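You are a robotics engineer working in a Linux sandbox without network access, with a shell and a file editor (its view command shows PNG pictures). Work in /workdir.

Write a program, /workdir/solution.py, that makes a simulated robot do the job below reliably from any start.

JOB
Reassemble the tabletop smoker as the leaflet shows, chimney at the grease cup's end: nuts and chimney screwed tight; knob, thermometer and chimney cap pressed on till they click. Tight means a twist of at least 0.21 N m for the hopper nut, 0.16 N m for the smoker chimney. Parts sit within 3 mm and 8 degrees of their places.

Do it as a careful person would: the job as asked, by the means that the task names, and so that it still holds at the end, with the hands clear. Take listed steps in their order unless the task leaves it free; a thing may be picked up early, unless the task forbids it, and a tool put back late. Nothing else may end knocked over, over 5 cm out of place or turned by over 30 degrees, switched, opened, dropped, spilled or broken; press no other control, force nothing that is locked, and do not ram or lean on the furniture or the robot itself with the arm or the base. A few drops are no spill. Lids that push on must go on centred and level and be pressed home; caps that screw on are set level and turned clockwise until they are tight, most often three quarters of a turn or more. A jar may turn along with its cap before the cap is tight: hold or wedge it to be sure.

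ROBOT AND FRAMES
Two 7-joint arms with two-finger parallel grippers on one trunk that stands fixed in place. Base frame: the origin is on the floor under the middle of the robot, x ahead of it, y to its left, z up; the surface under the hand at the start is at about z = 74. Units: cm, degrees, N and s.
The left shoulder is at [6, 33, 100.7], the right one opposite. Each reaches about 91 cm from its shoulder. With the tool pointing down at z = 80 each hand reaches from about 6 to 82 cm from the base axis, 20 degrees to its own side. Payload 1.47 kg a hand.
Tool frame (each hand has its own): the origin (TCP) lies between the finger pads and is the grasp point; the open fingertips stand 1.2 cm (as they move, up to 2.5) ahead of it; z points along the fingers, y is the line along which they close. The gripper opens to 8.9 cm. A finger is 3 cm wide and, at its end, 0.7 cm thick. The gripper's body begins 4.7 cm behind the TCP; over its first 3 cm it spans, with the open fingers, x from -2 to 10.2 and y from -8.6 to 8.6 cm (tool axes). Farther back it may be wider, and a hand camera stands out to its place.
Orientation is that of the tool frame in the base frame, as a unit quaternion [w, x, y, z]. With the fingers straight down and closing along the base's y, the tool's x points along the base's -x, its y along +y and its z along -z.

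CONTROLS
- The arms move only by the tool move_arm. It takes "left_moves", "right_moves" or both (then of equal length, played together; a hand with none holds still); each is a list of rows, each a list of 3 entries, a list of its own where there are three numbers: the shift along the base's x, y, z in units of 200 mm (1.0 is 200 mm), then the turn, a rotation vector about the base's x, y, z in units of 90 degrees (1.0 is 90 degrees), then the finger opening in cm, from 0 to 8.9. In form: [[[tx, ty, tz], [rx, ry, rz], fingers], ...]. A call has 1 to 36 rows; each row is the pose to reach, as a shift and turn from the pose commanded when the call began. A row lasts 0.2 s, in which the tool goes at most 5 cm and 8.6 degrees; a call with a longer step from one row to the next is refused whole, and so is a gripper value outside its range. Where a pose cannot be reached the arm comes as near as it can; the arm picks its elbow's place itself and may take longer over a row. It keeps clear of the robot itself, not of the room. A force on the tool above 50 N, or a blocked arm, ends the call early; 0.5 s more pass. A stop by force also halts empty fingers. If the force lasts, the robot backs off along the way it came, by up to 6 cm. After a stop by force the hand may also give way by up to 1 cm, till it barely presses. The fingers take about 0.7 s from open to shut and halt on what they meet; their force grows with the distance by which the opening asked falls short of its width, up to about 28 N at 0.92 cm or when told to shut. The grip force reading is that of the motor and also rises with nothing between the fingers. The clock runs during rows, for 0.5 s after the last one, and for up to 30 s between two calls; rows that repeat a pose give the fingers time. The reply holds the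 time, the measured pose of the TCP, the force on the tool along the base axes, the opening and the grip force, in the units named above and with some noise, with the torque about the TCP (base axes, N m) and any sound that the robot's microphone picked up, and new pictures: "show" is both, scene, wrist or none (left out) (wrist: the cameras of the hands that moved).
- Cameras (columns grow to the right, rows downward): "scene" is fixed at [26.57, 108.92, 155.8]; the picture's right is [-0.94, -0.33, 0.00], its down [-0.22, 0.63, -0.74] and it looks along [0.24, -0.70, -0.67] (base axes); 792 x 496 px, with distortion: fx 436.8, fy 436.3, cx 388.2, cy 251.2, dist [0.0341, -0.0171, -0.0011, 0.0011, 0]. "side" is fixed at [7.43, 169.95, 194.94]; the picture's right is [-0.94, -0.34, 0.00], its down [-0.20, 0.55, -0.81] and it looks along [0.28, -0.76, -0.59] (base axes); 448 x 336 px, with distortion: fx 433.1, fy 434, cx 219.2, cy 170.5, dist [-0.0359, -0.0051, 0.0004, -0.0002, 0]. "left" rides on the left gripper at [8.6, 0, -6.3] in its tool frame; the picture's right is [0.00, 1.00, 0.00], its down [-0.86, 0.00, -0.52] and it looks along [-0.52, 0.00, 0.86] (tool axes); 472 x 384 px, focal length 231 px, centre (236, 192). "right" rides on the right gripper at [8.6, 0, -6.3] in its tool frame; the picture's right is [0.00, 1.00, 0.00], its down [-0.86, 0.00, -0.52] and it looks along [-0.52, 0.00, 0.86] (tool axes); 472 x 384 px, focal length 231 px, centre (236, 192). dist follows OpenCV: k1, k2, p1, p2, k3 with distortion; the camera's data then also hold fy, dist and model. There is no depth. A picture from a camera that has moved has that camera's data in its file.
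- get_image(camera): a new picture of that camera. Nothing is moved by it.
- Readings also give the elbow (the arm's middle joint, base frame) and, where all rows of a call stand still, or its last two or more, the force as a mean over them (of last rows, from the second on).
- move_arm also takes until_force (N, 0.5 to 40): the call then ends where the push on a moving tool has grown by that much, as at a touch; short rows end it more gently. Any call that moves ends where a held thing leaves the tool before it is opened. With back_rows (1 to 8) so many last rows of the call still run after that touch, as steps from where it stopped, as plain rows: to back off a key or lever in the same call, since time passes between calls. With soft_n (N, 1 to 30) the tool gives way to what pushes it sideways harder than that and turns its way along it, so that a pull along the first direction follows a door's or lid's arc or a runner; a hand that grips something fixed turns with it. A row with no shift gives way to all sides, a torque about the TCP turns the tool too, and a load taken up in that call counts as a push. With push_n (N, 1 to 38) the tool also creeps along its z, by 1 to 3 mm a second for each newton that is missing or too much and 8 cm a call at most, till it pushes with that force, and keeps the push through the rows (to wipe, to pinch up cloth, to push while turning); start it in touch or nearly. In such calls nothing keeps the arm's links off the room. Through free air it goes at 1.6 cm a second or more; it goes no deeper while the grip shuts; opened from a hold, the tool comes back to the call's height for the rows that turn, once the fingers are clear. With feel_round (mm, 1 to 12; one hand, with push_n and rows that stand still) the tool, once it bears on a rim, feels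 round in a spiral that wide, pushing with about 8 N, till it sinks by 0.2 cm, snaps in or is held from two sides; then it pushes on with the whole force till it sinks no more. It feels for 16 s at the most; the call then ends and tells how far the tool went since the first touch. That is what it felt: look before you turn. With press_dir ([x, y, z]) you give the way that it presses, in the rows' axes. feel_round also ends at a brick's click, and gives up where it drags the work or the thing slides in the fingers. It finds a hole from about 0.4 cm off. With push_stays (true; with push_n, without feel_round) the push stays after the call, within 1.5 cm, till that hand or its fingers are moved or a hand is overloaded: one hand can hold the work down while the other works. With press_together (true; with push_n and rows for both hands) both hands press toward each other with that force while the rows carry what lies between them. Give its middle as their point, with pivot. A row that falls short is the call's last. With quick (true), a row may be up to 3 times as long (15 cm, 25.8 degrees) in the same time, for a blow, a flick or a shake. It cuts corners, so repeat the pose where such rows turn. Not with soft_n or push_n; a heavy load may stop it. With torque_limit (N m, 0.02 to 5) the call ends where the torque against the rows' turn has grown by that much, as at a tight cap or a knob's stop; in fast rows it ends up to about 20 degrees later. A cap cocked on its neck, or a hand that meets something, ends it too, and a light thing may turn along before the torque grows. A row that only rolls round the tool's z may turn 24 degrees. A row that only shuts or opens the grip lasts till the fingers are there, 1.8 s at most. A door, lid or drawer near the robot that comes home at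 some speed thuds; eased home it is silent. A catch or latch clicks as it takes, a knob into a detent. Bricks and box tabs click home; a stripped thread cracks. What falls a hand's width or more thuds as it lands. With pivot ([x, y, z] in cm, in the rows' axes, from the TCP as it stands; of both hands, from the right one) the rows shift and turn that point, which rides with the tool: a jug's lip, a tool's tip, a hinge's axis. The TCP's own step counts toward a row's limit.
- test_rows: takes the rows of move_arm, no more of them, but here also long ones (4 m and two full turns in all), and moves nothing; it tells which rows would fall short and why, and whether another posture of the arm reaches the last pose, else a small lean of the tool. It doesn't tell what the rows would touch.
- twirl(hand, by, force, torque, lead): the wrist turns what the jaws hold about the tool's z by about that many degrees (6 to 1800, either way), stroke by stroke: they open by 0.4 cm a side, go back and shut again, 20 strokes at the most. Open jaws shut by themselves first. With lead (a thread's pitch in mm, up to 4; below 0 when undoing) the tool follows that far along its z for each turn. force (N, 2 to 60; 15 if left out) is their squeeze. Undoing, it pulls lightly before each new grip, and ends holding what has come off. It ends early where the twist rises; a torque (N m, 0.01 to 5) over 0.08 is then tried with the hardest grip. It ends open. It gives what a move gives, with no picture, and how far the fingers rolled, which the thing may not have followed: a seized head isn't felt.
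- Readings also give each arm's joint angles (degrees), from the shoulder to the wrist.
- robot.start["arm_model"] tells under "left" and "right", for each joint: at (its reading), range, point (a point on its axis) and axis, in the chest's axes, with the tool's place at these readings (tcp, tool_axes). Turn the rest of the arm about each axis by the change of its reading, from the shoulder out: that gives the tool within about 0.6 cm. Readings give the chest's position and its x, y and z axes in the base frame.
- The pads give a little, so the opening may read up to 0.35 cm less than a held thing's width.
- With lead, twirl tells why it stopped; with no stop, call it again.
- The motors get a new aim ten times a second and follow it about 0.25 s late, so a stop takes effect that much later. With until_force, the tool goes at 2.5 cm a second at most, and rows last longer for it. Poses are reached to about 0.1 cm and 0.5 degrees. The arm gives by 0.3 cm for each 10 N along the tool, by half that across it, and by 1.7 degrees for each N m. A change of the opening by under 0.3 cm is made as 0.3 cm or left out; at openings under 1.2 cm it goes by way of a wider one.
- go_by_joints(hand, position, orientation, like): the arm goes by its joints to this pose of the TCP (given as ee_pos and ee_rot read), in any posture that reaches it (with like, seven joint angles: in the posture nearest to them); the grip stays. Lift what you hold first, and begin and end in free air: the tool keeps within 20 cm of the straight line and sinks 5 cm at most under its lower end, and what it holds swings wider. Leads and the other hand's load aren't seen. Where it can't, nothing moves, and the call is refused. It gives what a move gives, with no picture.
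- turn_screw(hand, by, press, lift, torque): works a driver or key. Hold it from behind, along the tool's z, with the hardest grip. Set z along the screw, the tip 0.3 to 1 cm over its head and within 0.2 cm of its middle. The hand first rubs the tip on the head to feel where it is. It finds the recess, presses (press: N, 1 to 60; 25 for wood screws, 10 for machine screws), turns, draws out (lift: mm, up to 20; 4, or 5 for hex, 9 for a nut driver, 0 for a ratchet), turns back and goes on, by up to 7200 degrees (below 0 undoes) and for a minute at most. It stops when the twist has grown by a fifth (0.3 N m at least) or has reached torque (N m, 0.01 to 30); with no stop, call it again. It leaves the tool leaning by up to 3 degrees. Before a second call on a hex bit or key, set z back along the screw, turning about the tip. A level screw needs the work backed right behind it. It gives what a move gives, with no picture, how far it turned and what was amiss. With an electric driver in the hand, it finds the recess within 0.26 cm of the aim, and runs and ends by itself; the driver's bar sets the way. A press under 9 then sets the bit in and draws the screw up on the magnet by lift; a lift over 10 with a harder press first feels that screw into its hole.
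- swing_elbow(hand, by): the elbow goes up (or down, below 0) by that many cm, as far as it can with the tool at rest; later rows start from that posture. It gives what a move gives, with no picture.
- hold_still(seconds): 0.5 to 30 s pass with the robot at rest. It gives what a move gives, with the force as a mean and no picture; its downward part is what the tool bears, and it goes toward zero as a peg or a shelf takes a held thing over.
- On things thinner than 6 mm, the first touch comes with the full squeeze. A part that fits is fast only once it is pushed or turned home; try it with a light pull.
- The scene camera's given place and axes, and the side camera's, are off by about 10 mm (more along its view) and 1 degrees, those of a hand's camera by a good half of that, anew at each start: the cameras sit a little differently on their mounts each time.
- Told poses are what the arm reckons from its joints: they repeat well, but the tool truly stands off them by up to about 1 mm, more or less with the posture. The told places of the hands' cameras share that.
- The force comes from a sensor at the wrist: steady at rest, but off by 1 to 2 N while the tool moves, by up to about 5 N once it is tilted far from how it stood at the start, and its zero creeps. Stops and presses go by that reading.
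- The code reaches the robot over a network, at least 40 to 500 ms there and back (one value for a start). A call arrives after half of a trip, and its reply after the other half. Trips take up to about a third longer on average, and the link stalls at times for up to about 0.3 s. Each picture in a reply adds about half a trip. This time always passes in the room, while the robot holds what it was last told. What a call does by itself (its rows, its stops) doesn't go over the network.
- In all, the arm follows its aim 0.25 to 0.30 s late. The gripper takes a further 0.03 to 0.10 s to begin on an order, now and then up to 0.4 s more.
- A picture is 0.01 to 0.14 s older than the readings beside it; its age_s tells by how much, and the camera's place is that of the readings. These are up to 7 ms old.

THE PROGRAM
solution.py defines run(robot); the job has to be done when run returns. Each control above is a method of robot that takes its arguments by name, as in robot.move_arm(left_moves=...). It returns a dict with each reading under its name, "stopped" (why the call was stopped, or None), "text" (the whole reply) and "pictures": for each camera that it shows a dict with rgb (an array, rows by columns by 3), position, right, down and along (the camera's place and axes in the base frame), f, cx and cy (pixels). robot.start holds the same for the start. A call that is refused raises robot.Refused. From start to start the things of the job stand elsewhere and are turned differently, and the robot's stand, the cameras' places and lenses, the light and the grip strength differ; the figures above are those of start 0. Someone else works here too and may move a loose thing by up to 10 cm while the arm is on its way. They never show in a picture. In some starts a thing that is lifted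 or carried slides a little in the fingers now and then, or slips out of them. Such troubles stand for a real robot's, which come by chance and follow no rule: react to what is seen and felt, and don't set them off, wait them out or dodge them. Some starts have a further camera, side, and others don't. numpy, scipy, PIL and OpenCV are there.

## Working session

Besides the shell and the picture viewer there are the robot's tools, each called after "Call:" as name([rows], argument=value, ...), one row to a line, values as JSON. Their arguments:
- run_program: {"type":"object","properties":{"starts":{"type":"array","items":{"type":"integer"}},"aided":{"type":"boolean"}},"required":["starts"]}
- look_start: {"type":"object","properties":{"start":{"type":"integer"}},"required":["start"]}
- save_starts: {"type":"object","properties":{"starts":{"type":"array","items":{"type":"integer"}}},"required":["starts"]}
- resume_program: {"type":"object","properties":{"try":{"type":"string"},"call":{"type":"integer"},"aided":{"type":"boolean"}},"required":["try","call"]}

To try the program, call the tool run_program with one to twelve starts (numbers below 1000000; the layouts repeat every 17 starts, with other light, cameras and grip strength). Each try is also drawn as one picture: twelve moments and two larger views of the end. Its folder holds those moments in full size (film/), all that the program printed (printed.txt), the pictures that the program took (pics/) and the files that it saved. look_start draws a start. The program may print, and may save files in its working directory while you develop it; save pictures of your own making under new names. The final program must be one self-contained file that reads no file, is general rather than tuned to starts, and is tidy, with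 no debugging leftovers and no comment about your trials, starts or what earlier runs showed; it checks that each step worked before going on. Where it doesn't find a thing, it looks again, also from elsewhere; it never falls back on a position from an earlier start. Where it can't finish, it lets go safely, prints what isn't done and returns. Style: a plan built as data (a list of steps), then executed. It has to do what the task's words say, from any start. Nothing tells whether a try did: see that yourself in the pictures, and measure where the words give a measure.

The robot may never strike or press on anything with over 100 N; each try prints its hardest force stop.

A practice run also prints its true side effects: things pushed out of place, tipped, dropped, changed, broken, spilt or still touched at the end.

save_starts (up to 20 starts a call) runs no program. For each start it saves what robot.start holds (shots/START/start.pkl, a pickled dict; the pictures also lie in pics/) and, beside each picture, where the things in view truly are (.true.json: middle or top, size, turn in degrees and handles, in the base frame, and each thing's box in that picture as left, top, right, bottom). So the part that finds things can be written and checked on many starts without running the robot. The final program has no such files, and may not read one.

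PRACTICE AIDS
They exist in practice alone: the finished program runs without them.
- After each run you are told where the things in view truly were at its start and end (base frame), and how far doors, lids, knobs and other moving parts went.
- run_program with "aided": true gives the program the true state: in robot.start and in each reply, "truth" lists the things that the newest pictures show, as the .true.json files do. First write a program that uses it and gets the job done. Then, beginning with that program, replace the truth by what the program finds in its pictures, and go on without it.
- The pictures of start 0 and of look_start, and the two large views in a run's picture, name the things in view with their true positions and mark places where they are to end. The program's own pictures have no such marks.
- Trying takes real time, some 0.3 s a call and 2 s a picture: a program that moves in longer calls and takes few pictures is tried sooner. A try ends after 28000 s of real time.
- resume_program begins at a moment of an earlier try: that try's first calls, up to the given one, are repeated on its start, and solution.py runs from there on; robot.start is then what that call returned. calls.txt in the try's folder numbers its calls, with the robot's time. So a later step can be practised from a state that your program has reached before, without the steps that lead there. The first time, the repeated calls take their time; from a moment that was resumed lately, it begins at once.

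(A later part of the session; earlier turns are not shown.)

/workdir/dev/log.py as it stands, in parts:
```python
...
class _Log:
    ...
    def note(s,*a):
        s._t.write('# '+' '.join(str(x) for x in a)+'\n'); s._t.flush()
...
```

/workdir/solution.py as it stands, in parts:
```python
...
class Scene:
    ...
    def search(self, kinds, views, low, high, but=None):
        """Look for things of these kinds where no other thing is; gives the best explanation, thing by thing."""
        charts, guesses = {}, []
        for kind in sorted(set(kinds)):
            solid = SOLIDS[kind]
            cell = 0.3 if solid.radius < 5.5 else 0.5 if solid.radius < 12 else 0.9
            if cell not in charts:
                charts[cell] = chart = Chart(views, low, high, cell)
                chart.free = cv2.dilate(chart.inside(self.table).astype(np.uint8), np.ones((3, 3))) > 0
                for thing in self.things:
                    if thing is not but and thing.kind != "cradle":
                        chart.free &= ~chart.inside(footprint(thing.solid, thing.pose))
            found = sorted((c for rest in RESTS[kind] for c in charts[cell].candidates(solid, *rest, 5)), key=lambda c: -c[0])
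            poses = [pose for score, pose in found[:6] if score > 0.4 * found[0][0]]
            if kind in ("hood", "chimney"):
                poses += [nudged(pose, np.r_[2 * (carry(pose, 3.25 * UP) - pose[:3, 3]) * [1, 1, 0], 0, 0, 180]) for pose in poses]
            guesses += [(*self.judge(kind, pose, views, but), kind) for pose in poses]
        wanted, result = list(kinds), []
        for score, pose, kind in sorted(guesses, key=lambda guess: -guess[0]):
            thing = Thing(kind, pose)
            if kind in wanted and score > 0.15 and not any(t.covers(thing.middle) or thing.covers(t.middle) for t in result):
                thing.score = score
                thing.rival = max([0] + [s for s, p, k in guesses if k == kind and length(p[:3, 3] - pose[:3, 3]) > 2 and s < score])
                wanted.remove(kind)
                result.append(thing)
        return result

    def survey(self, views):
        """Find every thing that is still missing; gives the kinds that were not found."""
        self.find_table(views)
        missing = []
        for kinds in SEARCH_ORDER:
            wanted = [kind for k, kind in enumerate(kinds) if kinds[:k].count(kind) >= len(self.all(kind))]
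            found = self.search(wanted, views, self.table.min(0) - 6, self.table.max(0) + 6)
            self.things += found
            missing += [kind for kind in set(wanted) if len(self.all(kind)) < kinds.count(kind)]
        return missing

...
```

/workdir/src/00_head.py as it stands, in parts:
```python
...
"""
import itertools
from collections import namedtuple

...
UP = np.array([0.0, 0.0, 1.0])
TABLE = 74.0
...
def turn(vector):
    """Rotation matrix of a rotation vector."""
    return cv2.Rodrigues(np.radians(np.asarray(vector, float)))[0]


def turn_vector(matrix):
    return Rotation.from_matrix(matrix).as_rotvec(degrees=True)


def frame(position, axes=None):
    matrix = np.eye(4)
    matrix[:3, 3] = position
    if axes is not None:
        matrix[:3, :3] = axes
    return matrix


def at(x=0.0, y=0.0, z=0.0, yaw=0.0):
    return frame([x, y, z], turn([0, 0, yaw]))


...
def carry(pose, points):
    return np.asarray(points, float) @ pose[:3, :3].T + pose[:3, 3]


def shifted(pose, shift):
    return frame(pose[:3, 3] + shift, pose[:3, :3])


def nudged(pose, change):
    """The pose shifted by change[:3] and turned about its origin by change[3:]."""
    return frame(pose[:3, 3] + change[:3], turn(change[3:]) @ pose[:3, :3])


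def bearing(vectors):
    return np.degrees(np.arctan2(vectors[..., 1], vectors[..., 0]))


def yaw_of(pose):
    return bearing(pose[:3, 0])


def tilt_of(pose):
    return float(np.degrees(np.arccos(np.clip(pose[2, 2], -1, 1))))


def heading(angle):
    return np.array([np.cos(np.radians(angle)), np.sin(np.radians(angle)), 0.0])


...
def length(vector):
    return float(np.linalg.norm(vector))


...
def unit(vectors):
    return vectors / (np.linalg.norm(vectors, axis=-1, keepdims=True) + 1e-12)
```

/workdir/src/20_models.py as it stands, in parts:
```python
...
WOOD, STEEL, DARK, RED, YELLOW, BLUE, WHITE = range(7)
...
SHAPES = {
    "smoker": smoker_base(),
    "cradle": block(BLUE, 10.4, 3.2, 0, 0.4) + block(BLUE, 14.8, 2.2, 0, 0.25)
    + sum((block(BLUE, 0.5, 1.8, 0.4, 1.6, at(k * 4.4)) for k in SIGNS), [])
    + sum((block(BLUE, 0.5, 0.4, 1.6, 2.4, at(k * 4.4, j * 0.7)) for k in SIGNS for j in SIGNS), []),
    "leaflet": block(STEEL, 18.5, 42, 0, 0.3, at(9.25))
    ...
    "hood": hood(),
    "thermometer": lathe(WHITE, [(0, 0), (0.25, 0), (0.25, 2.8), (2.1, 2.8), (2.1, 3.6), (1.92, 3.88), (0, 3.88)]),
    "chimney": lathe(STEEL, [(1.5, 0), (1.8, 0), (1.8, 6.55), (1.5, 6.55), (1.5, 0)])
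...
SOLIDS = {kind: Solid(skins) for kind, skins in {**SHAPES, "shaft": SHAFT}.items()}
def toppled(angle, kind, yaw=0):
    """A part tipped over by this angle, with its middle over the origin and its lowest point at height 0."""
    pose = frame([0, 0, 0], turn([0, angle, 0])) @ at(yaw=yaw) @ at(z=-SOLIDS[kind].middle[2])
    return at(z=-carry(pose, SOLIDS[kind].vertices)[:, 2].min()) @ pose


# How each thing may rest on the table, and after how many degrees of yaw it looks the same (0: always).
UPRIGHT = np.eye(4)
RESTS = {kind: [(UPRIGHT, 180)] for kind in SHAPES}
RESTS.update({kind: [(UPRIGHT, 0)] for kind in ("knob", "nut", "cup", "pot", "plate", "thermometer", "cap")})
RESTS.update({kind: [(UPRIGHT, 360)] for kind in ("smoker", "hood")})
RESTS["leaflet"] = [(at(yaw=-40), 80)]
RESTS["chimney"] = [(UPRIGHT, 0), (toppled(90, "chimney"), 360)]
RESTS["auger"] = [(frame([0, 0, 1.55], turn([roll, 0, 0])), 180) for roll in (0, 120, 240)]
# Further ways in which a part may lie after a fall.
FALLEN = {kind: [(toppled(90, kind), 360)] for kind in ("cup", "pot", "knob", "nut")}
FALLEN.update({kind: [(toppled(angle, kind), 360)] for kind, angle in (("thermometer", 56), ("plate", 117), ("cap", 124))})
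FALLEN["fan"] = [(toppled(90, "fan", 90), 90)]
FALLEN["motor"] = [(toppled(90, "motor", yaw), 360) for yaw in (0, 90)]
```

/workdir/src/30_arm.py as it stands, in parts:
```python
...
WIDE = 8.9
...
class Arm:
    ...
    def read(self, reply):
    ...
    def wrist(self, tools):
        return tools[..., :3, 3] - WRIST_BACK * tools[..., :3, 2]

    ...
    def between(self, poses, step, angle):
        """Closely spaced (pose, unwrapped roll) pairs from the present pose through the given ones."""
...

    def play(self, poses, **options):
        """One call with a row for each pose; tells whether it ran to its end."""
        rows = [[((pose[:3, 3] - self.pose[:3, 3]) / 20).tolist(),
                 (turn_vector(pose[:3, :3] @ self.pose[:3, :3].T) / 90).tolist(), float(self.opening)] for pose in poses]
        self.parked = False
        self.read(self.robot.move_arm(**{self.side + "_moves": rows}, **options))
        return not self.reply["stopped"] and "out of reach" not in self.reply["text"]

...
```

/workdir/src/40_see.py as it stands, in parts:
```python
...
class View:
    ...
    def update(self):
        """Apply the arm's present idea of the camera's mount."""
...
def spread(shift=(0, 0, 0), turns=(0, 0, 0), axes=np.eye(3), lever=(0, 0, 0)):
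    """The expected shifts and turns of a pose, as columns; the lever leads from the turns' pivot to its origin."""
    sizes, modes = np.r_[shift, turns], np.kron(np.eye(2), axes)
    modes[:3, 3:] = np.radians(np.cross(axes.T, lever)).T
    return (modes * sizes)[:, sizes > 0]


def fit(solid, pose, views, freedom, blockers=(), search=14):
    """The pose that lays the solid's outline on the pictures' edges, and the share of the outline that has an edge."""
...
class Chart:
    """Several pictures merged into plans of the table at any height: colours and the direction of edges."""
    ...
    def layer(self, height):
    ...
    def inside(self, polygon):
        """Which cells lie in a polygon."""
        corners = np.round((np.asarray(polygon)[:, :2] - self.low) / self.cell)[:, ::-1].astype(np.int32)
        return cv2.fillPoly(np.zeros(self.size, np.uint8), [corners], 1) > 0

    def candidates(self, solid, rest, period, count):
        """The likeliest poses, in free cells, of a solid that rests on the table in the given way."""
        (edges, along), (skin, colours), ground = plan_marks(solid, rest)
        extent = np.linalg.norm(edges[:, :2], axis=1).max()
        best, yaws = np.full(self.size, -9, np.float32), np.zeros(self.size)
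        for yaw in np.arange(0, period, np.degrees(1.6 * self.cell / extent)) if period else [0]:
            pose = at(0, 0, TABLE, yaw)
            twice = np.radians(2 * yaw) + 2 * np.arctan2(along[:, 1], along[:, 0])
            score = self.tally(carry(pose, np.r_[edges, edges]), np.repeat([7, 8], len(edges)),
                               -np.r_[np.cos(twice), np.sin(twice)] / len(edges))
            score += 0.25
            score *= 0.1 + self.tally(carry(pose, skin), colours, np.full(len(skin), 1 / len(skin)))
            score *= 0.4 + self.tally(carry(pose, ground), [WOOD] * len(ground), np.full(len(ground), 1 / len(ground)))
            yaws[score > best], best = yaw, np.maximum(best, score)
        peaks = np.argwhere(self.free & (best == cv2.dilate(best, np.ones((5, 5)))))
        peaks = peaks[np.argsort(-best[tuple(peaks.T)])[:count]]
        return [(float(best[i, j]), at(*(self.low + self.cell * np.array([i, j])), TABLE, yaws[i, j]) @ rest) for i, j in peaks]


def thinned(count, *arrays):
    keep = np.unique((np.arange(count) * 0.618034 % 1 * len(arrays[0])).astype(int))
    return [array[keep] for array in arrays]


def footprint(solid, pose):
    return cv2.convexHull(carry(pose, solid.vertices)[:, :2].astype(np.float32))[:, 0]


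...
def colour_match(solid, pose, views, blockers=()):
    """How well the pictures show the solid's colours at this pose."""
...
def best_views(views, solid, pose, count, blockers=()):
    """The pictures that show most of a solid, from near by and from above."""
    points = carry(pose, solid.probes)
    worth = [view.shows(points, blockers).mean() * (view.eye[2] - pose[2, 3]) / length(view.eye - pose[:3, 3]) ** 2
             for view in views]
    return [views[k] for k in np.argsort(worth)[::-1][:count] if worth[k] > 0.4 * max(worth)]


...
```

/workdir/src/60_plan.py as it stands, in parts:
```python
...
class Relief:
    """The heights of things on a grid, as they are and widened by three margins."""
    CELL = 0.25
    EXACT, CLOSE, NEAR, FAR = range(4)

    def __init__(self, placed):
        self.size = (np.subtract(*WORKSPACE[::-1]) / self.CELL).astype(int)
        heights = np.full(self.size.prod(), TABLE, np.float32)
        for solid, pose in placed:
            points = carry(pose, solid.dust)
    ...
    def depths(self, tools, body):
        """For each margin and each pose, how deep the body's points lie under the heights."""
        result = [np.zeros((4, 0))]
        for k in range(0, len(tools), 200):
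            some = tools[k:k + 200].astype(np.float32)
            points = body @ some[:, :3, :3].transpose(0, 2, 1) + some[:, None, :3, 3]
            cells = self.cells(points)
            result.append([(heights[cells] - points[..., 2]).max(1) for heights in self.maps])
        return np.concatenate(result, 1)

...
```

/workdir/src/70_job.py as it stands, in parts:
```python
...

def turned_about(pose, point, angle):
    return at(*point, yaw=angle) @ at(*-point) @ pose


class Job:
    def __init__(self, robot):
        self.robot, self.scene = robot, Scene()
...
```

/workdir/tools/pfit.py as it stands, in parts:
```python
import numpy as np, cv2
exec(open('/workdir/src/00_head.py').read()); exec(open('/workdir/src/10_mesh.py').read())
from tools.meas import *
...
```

```bash
cd /workdir; mkdir -p old; cp -r src old/src_v1
python - <<'EOF'
import re
p='src/30_arm.py'; s=open(p).read()
a=s.index('    def play(self'); 
s=s[:a]+'''    def play(self, rows, **options):
        """One call with a row for each (pose, opening); tells whether the hand got to the last one."""
        moves = [[((pose[:3, 3] - self.pose[:3, 3]) / 20).tolist(), (turn_between(self.pose, pose) / 90).tolist(),
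                  float(np.clip(opening, 0, WIDE))] for pose, opening in rows]
        self.parked, self.opening = False, moves[-1][2]
        self.read(self.robot.move_arm(**{self.side + "_moves": moves}, **options))
        return not self.reply["stopped"] and close_to(self.pose, rows[-1][0], 1.2, 6)

    def move(self, poses, opening=None, closing=None, step=4.5, angle=7.5, rest=0, **options):
        """Go through the poses; tells whether the hand got to the last one. `closing` sets the fingers there."""
        path = self.between(poses, step, angle)
        rows = [(*place, self.opening if opening is None else opening) for place in path + path[-1:] * rest]
        if closing is not None:
            rows.append((*path[-1], closing))
        while rows:
            count = max(1, sum(np.cumprod([abs(roll - self.roll) < 175 for _, roll, _ in rows[:36]])))
            now, rows = rows[:count], rows[count:]
            if not self.play([(pose, fingers) for pose, _, fingers in now], **options):
                return False
        return True

    def stay(self, rows, opening=None, **options):
        return self.move([self.pose], opening, rest=rows - 1, **options)

    def rise(self, height, **options):
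        return self.move([shifted(self.pose, height * UP)], **options)

    def raise_elbow(self):
        """Bring an elbow that has swung aside back over the line from the shoulder to the wrist."""
        if abs((self.elbow - self.shoulder) @ heading(bearing(self.wrist(self.pose) - self.shoulder) + 90)) > 9:
            self.read(self.robot.swing_elbow(hand=self.side, by=25))

    def straighten(self):
        """Take the plainest posture for the present pose."""
        like = self.joints * [0, 1, 0, 1, 0, 1, 1]
        like[0] = -self.sign * bearing(self.wrist(self.pose) - self.shoulder)
        with contextlib.suppress(self.robot.Refused):
            self.read(self.robot.go_by_joints(hand=self.side, position=self.reply[self.side + "_ee_pos"],
                                              orientation=self.reply[self.side + "_ee_rot"], like=like.tolist()))
'''
open(p,'w').write(s)
p='src/00_head.py'; s=open(p).read()
s=s.replace('import itertools\n','import contextlib\nimport itertools\n')
s=s.replace('''def bearing(vectors):''','''def turn_between(first, second):
    return turn_vector(second[:3, :3] @ first[:3, :3].T)


def close_to(first, second, distance, angle):
    return length(first[:3, 3] - second[:3, 3]) < distance and length(turn_between(first, second)) < angle


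def bearing(vectors):''')
open(p,'w').write(s)
EOF
cat > src/50_scene.py <<'EOF'


# ---------------------------------------------------------------- what lies where

WORKSPACE = (10, -85), (125, 95)
SEARCH_ORDER = (["smoker", "hood"],
                ["pan", "grate", "grate", "hopper", "cover", "guard", "baffle", "cradle", "stand"],
                ["leaflet"],
                ["nut", "nut", "motor", "fan", "knob", "cup", "pot", "plate", "cap", "thermometer"],
                ["chimney", "auger"])
Guess = namedtuple("Guess", "score pose kind")


class Thing:
    def __init__(self, kind, pose):
        self.kind, self.solid, self.pose = kind, SOLIDS[kind], pose
        self.lost = self.askew = self.seated = False
        self.holder, self.shunned = None, []

    @property
    def middle(self):
        return carry(self.pose, self.solid.middle)

    @property
    def plain_pose(self):
        """The pose without the spin about a round thing's axis, which makes no difference to a grip."""
        if self.kind == "auger":
            side = unit(np.cross(UP, self.pose[:3, 0]))
            return frame(self.pose[:3, 3], np.array([self.pose[:3, 0], side, np.cross(self.pose[:3, 0], side)]).T)
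        if self.kind in ROUND:
            axis = self.pose[:3, 2]
            side = unit(np.cross(UP, axis) if tilt_of(self.pose) > 15 else np.cross(axis, [1, 0, 0]))
            return frame(self.pose[:3, 3], np.array([np.cross(side, axis), side, axis]).T)
        return self.pose

    def covers(self, point):
        return cv2.pointPolygonTest(footprint(self.solid, self.pose), tuple(map(float, point[:2])), False) > 0


def resting_freedom(kind, pose, scale=1.0, askew=False):
    """How a thing at rest may differ from a pose; the auger may lean on its cradle and slip along its thread."""
    solid = SOLIDS[kind]
    shift, lever = scale * min(0.2 + solid.radius / 25, 0.7), pose[:3, 3] - carry(pose, solid.middle)
    angle = min(np.degrees(shift / solid.radius), 6)
    if kind == "auger":
        return np.c_[spread([shift] * 3, (0, 5 * scale, 3 * scale), turn([0, 0, yaw_of(pose)])),
                     np.kron([1, 200], pose[:3, 0]) * shift]
    if askew:
        return spread([shift] * 3, [1.3 * angle] * 3, lever=lever)
    return spread((shift, shift, 0), (0, 0, angle), lever=lever)


class Relief:
    """The heights of things on a grid, as they are and widened by three margins."""
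    CELL = 0.25
    EXACT, CLOSE, NEAR, FAR = range(4)

    def __init__(self, placed):
        self.size = (np.subtract(*WORKSPACE[::-1]) / self.CELL).astype(int)
        heights = np.full(self.size.prod(), TABLE, np.float32)
        for solid, pose in placed:
            points = carry(pose, solid.dust)
            points = points[np.argsort(points[:, 2])]
            cells = self.cells(points)
            heights[cells] = np.maximum(heights[cells], points[:, 2])
        discs = [cv2.getStructuringElement(cv2.MORPH_ELLIPSE, (n, n)) for n in (1, 5, 11, 23)]
        self.maps = [cv2.dilate(heights.reshape(self.size), disc).ravel() for disc in discs]

    def cells(self, points):
        i, j = (np.clip((points[..., k] - WORKSPACE[0][k]) / self.CELL, 0, self.size[k] - 1).astype(np.int32) for k in (0, 1))
        return i * self.size[1] + j

    def depths(self, tools, body):
        """For each margin and each pose, how deep the body's points lie under the heights."""
        result = [np.zeros((4, 0))]
        for k in range(0, len(tools), 200):
            some = tools[k:k + 200].astype(np.float32)
            points = body @ some[:, :3, :3].transpose(0, 2, 1) + some[:, None, :3, 3]
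            cells = self.cells(points)
            result.append([(heights[cells] - points[..., 2]).max(1) for heights in self.maps])
        return np.concatenate(result, 1)

    def forearm_depth(self, arm, tools):
        share = np.linspace(0, 0.6, 14)[:, None]
        points = arm.wrist(tools)[:, None] * (1 - share) + arm.shoulder * share
        return (self.maps[self.FAR][self.cells(points)] + 6.5 - points[..., 2]).max(1)


def chart_cell(kind):
    radius = SOLIDS[kind].radius
    return 0.3 if radius < 5.5 else 0.5 if radius < 12 else 0.9


class Scene:
    def __init__(self):
        self.things, self.table, self.level = [], None, TABLE

    def all(self, kind):
        return [thing for thing in self.things if thing.kind == kind]

    def standing(self, *but):
        return [thing for thing in self.things if thing not in but and not thing.holder and not thing.lost]

    def blockers(self, *but):
        return [(thing.solid, thing.pose) for thing in self.standing(*but)]

    def find_table(self, views):
        chart = Chart(views, *WORKSPACE, 0.5)
        wood = (chart.layer(TABLE)[WOOD] - chart.layer(TABLE)[BLUE] > 90).astype(np.uint8)
        wood = cv2.morphologyEx(wood, cv2.MORPH_OPEN, np.ones((5, 5)))
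        _, labels, sizes, _ = cv2.connectedComponentsWithStats(wood)
        cells = np.argwhere((sizes[:, cv2.CC_STAT_AREA] > 150)[labels] & (wood > 0))
        self.table = cv2.boxPoints(cv2.minAreaRect((chart.low + chart.cell * cells).astype(np.float32)))

    def judge(self, kind, pose, views, but=None, askew=False):
        """Fit a thing near a pose, and tell how convincing that is."""
        solid, blockers = SOLIDS[kind], self.blockers(but)
        views = best_views(views, solid, pose, 3, blockers)
        if not views:
            return Guess(0.0, pose, kind)
        for _ in range(2 if askew or kind in ("auger", "leaflet") else 1):
            pose, edges = fit(solid, pose, views, resting_freedom(kind, pose, 1, askew), blockers)
        return Guess(edges * (0.3 + 0.7 * colour_match(solid, pose, views, blockers)), pose, kind)

    def polish(self, guess, views, but=None, askew=False):
        """Start the fit again from poses round about, for as long as that makes it better."""
        for _ in range(4):
            steps = resting_freedom(guess.kind, guess.pose, 1, askew).T
            best = max((self.judge(guess.kind, nudged(guess.pose, k * step), views, but, askew)
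                        for step in steps for k in (3, -3)), key=score_of)
            if best.score < guess.score + 0.02:
                break
            guess = best
        return guess

    def search(self, kinds, views, low, high, but=None, fallen=False):
        """Look for things of these kinds where no other thing is; gives the best explanation, thing by thing."""
        charts, guesses = {}, []
        for kind in sorted(set(kinds)):
            solid, cell = SOLIDS[kind], chart_cell(kind)
            if cell not in charts:
                charts[cell] = chart = Chart(views, low, high, cell)
                chart.free = cv2.dilate(chart.inside(self.table).astype(np.uint8), np.ones((3, 3))) > 0
                for thing in self.standing(but):
                    if thing.kind != "cradle":
                        chart.free &= ~chart.inside(footprint(thing.solid, thing.pose))
            for rests in (RESTS[kind], FALLEN.get(kind, []) if fallen else []):
                found = [c for rest in rests for c in charts[cell].candidates(solid, *rest, charts[cell].free)]
                found.sort(key=score_of, reverse=True)
                poses = [pose for score, pose in found[:6] if score > 0.4 * found[0][0]]
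                if kind in ("hood", "chimney"):
                    poses += [turned_about(pose, carry(pose, solid.middle), 180) for pose in poses]
                guesses += [self.judge(kind, pose, views, but) for pose in poses]
        wanted, result, taken = list(kinds), [], []
        for guess in sorted(guesses, key=score_of, reverse=True):
            thing = Thing(guess.kind, guess.pose)
            if guess.kind in wanted and guess.score > 0.15 and not any(t.covers(thing.middle) or thing.covers(t.middle) for t in taken):
                wanted.remove(guess.kind)
                taken.append(thing)
                result.append(self.polish(guess, views, but))
        return result

    def search_on_top(self, thing, views, low, high):
        """Look for a thing that has come to lie on or against other things."""
        chart, relief = Chart(views, low, high, chart_cell(thing.kind)), Relief(self.blockers(thing))
        places = chart.low + chart.cell * np.stack(np.indices(chart.size), -1)
        support = relief.maps[Relief.CLOSE if thing.solid.radius < 3.5 else Relief.NEAR][relief.cells(places)] - TABLE
        steps, counts = np.unique(np.round(support / 0.7), return_counts=True)
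        found = []
        for step in steps[np.argsort(-counts)[:9]]:
            where = (np.round(support / 0.7) == step) & chart.inside(self.table)
            for rest, period in RESTS[thing.kind] + FALLEN.get(thing.kind, []) if where.any() else ():
                found += chart.candidates(thing.solid, at(z=np.median(support[where])) @ rest, period, where)[:2]
        guesses = [self.judge(thing.kind, pose, views, thing, True) for _, pose in sorted(found, key=score_of)[-14:]]
        return [self.polish(max(guesses, key=score_of), views, thing, True)] if guesses else []

    def find_again(self, thing, views, low, high):
        """Look for a lost thing within these bounds; tells whether it was found."""
        found = [(guess, False) for guess in self.search([thing.kind], views, low, high, thing, True)]
        if not found or found[0][0].score < 0.5:
            found += [(guess, True) for guess in self.search_on_top(thing, views, low, high)]
        LOG.note("FIND", thing.kind, [(round(g.score, 2), g.pose[:3, 3].round(1), round(tilt_of(g.pose)), a) for g, a in found])
        if found:
            guess, askew = max(found, key=lambda pair: pair[0].score - 0.07 * pair[1])
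            if guess.score > 0.3:
                thing.pose, thing.askew, thing.lost = guess.pose, askew, False
        return not thing.lost

    def refine(self, thing, views):
        """Fit a thing anew in pictures from close by; tells whether it is there."""
        kind, blockers = thing.kind, self.blockers(thing)
        guess = self.polish(self.judge(kind, thing.pose, views, thing, thing.askew), views, thing, thing.askew)
        if thing.solid.radius < 5.5 and not thing.askew:
            near = self.search([kind], views, thing.middle[:2] - 9, thing.middle[:2] + 9, thing)
            guess = max([guess] + [other._replace(score=other.score - 0.08) for other in near], key=score_of)
        freedom = np.c_[resting_freedom(kind, guess.pose, 0.5, thing.askew), spread((0, 0, 0.04))]
        pose, _ = fit(thing.solid, guess.pose, views, freedom, blockers, 0)
        if kind == "auger":
            along = np.kron([1, 200], pose[:3, 0])[:, None] * 0.35
            pose, _ = fit(SOLIDS["shaft"], pose, views, along, blockers)
        LOG.note("REFINE", kind, "score %.2f" % guess.score, "moved", (pose[:3, 3] - thing.pose[:3, 3]).round(2), "at", carry(pose, thing.solid.middle).round(2))
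        if guess.score > 0.3:
            thing.pose = pose
        return guess.score > 0.3

    def survey(self, views):
        """Find every thing that is still missing; gives the kinds that were not found."""
        self.find_table(views)
        missing = []
        for kinds in SEARCH_ORDER:
            wanted = [kind for k, kind in enumerate(kinds) if kinds[:k].count(kind) >= len(self.all(kind))]
            found = self.search(wanted, views, self.table.min(0) - 6, self.table.max(0) + 6)
            LOG.note("FOUND", [(g.kind, round(g.score, 2)) for g in found])
            self.things += [Thing(guess.kind, guess.pose) for guess in found]
            missing += [kind for kind in set(wanted) if len(self.all(kind)) < kinds.count(kind)]
        return missing

EOF
sed -n '/    def adjust/,$p' old/src_v1/50_scene.py >> src/50_scene.py
python - <<'EOF'
p='/workdir/src/40_see.py'; s=open(p).read()
s=s.replace('''    def candidates(self, solid, rest, period, count):
        """The likeliest poses, in free cells, of a solid that rests on the table in the given way."""''','''    def candidates(self, solid, rest, period, where):
        """The likeliest (score, pose) pairs, in the given cells, of a solid that rests in the given way."""''')
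s=s.replace('''        peaks = np.argwhere(self.free & (best == cv2.dilate(best, np.ones((5, 5)))))
        peaks = peaks[np.argsort(-best[tuple(peaks.T)])[:count]]''','''        peaks = np.argwhere(where & (best == cv2.dilate(best, np.ones((5, 5)))))
        peaks = peaks[np.argsort(-best[tuple(peaks.T)])[:5]]''')
s=s.replace('''def thinned(count''','''def score_of(guess):
    return guess[0]


def thinned(count''')
open(p,'w').write(s)
p='/workdir/src/00_head.py'; s=open(p).read()
s=s.replace('''def turn_between(''','''def turned_about(pose, point, angle):
    """The pose turned about the upright line through a point."""
    return at(*point, yaw=angle) @ at(*-point) @ pose


def turn_between(''')
open(p,'w').write(s)
p='/workdir/src/20_models.py'; s=open(p).read()
a=s.index('# How each thing may rest')
s=s[:a]+'''# How each thing may rest on the table, and after how many degrees of yaw it looks the same (0: always).
UPRIGHT = np.eye(4)
ROUND = ("knob", "nut", "cup", "pot", "plate", "thermometer", "chimney", "cap")
RESTS = {kind: [(UPRIGHT, 0 if kind in ROUND else 180)] for kind in SHAPES}
RESTS.update({kind: [(UPRIGHT, 360)] for kind in ("smoker", "hood")})
RESTS["leaflet"] = [(at(yaw=-40), 80)]
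RESTS["chimney"].append((toppled(90, "chimney"), 360))
RESTS["auger"] = [(frame([0, 0, 1.55], turn([roll, 0, 0])), 180) for roll in (0, 120, 240)]
# Further ways in which a part may lie after a fall.
FALLEN = {kind: [(toppled(90, kind), 360)] for kind in ("cup", "pot", "knob", "nut")}
FALLEN.update({kind: [(toppled(angle, kind), 360)] for kind, angle in (("thermometer", 56), ("plate", 117), ("cap", 124))})
FALLEN["fan"] = [(toppled(90, "fan", 90), 90)]
FALLEN["motor"] = [(toppled(90, "motor", yaw), 360) for yaw in (0, 90)]
'''
open(p,'w').write(s)
EOF
grep -n "lever" src/40_see.py; cat build.sh; sed -n 1,30p dev/t.py
```

```text
206:def spread(shift=(0, 0, 0), turns=(0, 0, 0), axes=np.eye(3), lever=(0, 0, 0)):
207:    """The expected shifts and turns of a pose, as columns; the lever leads from the turns' pivot to its origin."""
209:    modes[:3, 3:] = np.radians(np.cross(axes.T, lever)).T
cat src/[0-8]*.py dev/log.py > solution.py
from dev.lib import *
np.set_printoptions(suppress=True,linewidth=200,precision=2)
ims=[]
for s in (0,1,4,9,10):
    L=[x for x in read(f'/workdir/runs/012_start{s}') if x[0]!='keep']
    for kind in ('hood','pan','hopper','grate','motor','baffle'):
      for G,S in list(zip(keeps('012',s,'grip',kind)[-1:],keeps('012',s,'seat',kind)[-1:])):
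        h=G.views[0].arm.side; v=G.views[0]; d0=L[G.n][2]; d1=L[G.n+1][2]; d2=L[S.n][2]
        F=np.array(d2[h+'_mean force'])-d0[h+'_mean force']; P=v.tool@G.hold
        T1=np.array(d1[h+'_wrist_torque'])-d0[h+'_wrist_torque']; F1=np.array(d1[h+'_wrist_force'])-d0[h+'_mean force']
        c=np.array([-T1[1],T1[0],0])/F1[2]*100
        if kind=='hood' or s==10: print(s,kind,h,'W',F,F1,'tcp in part',inverse(G.hold)[:3,3],'toolz',inverse(G.hold)[:3,2],'cog',carry(inverse(P),v.tool[:3,3]+c)[:2],'gap',d1[h+'_opening'],d1[h+'_gripper_force'])
        if kind=='hood': ims+=[draw(w,[(G.thing.solid,w.tool@G.hold)],.6) for w in (v,S.views[-1])]
mont(ims[::2]+ims[1::2],5,'v/a.png')
```

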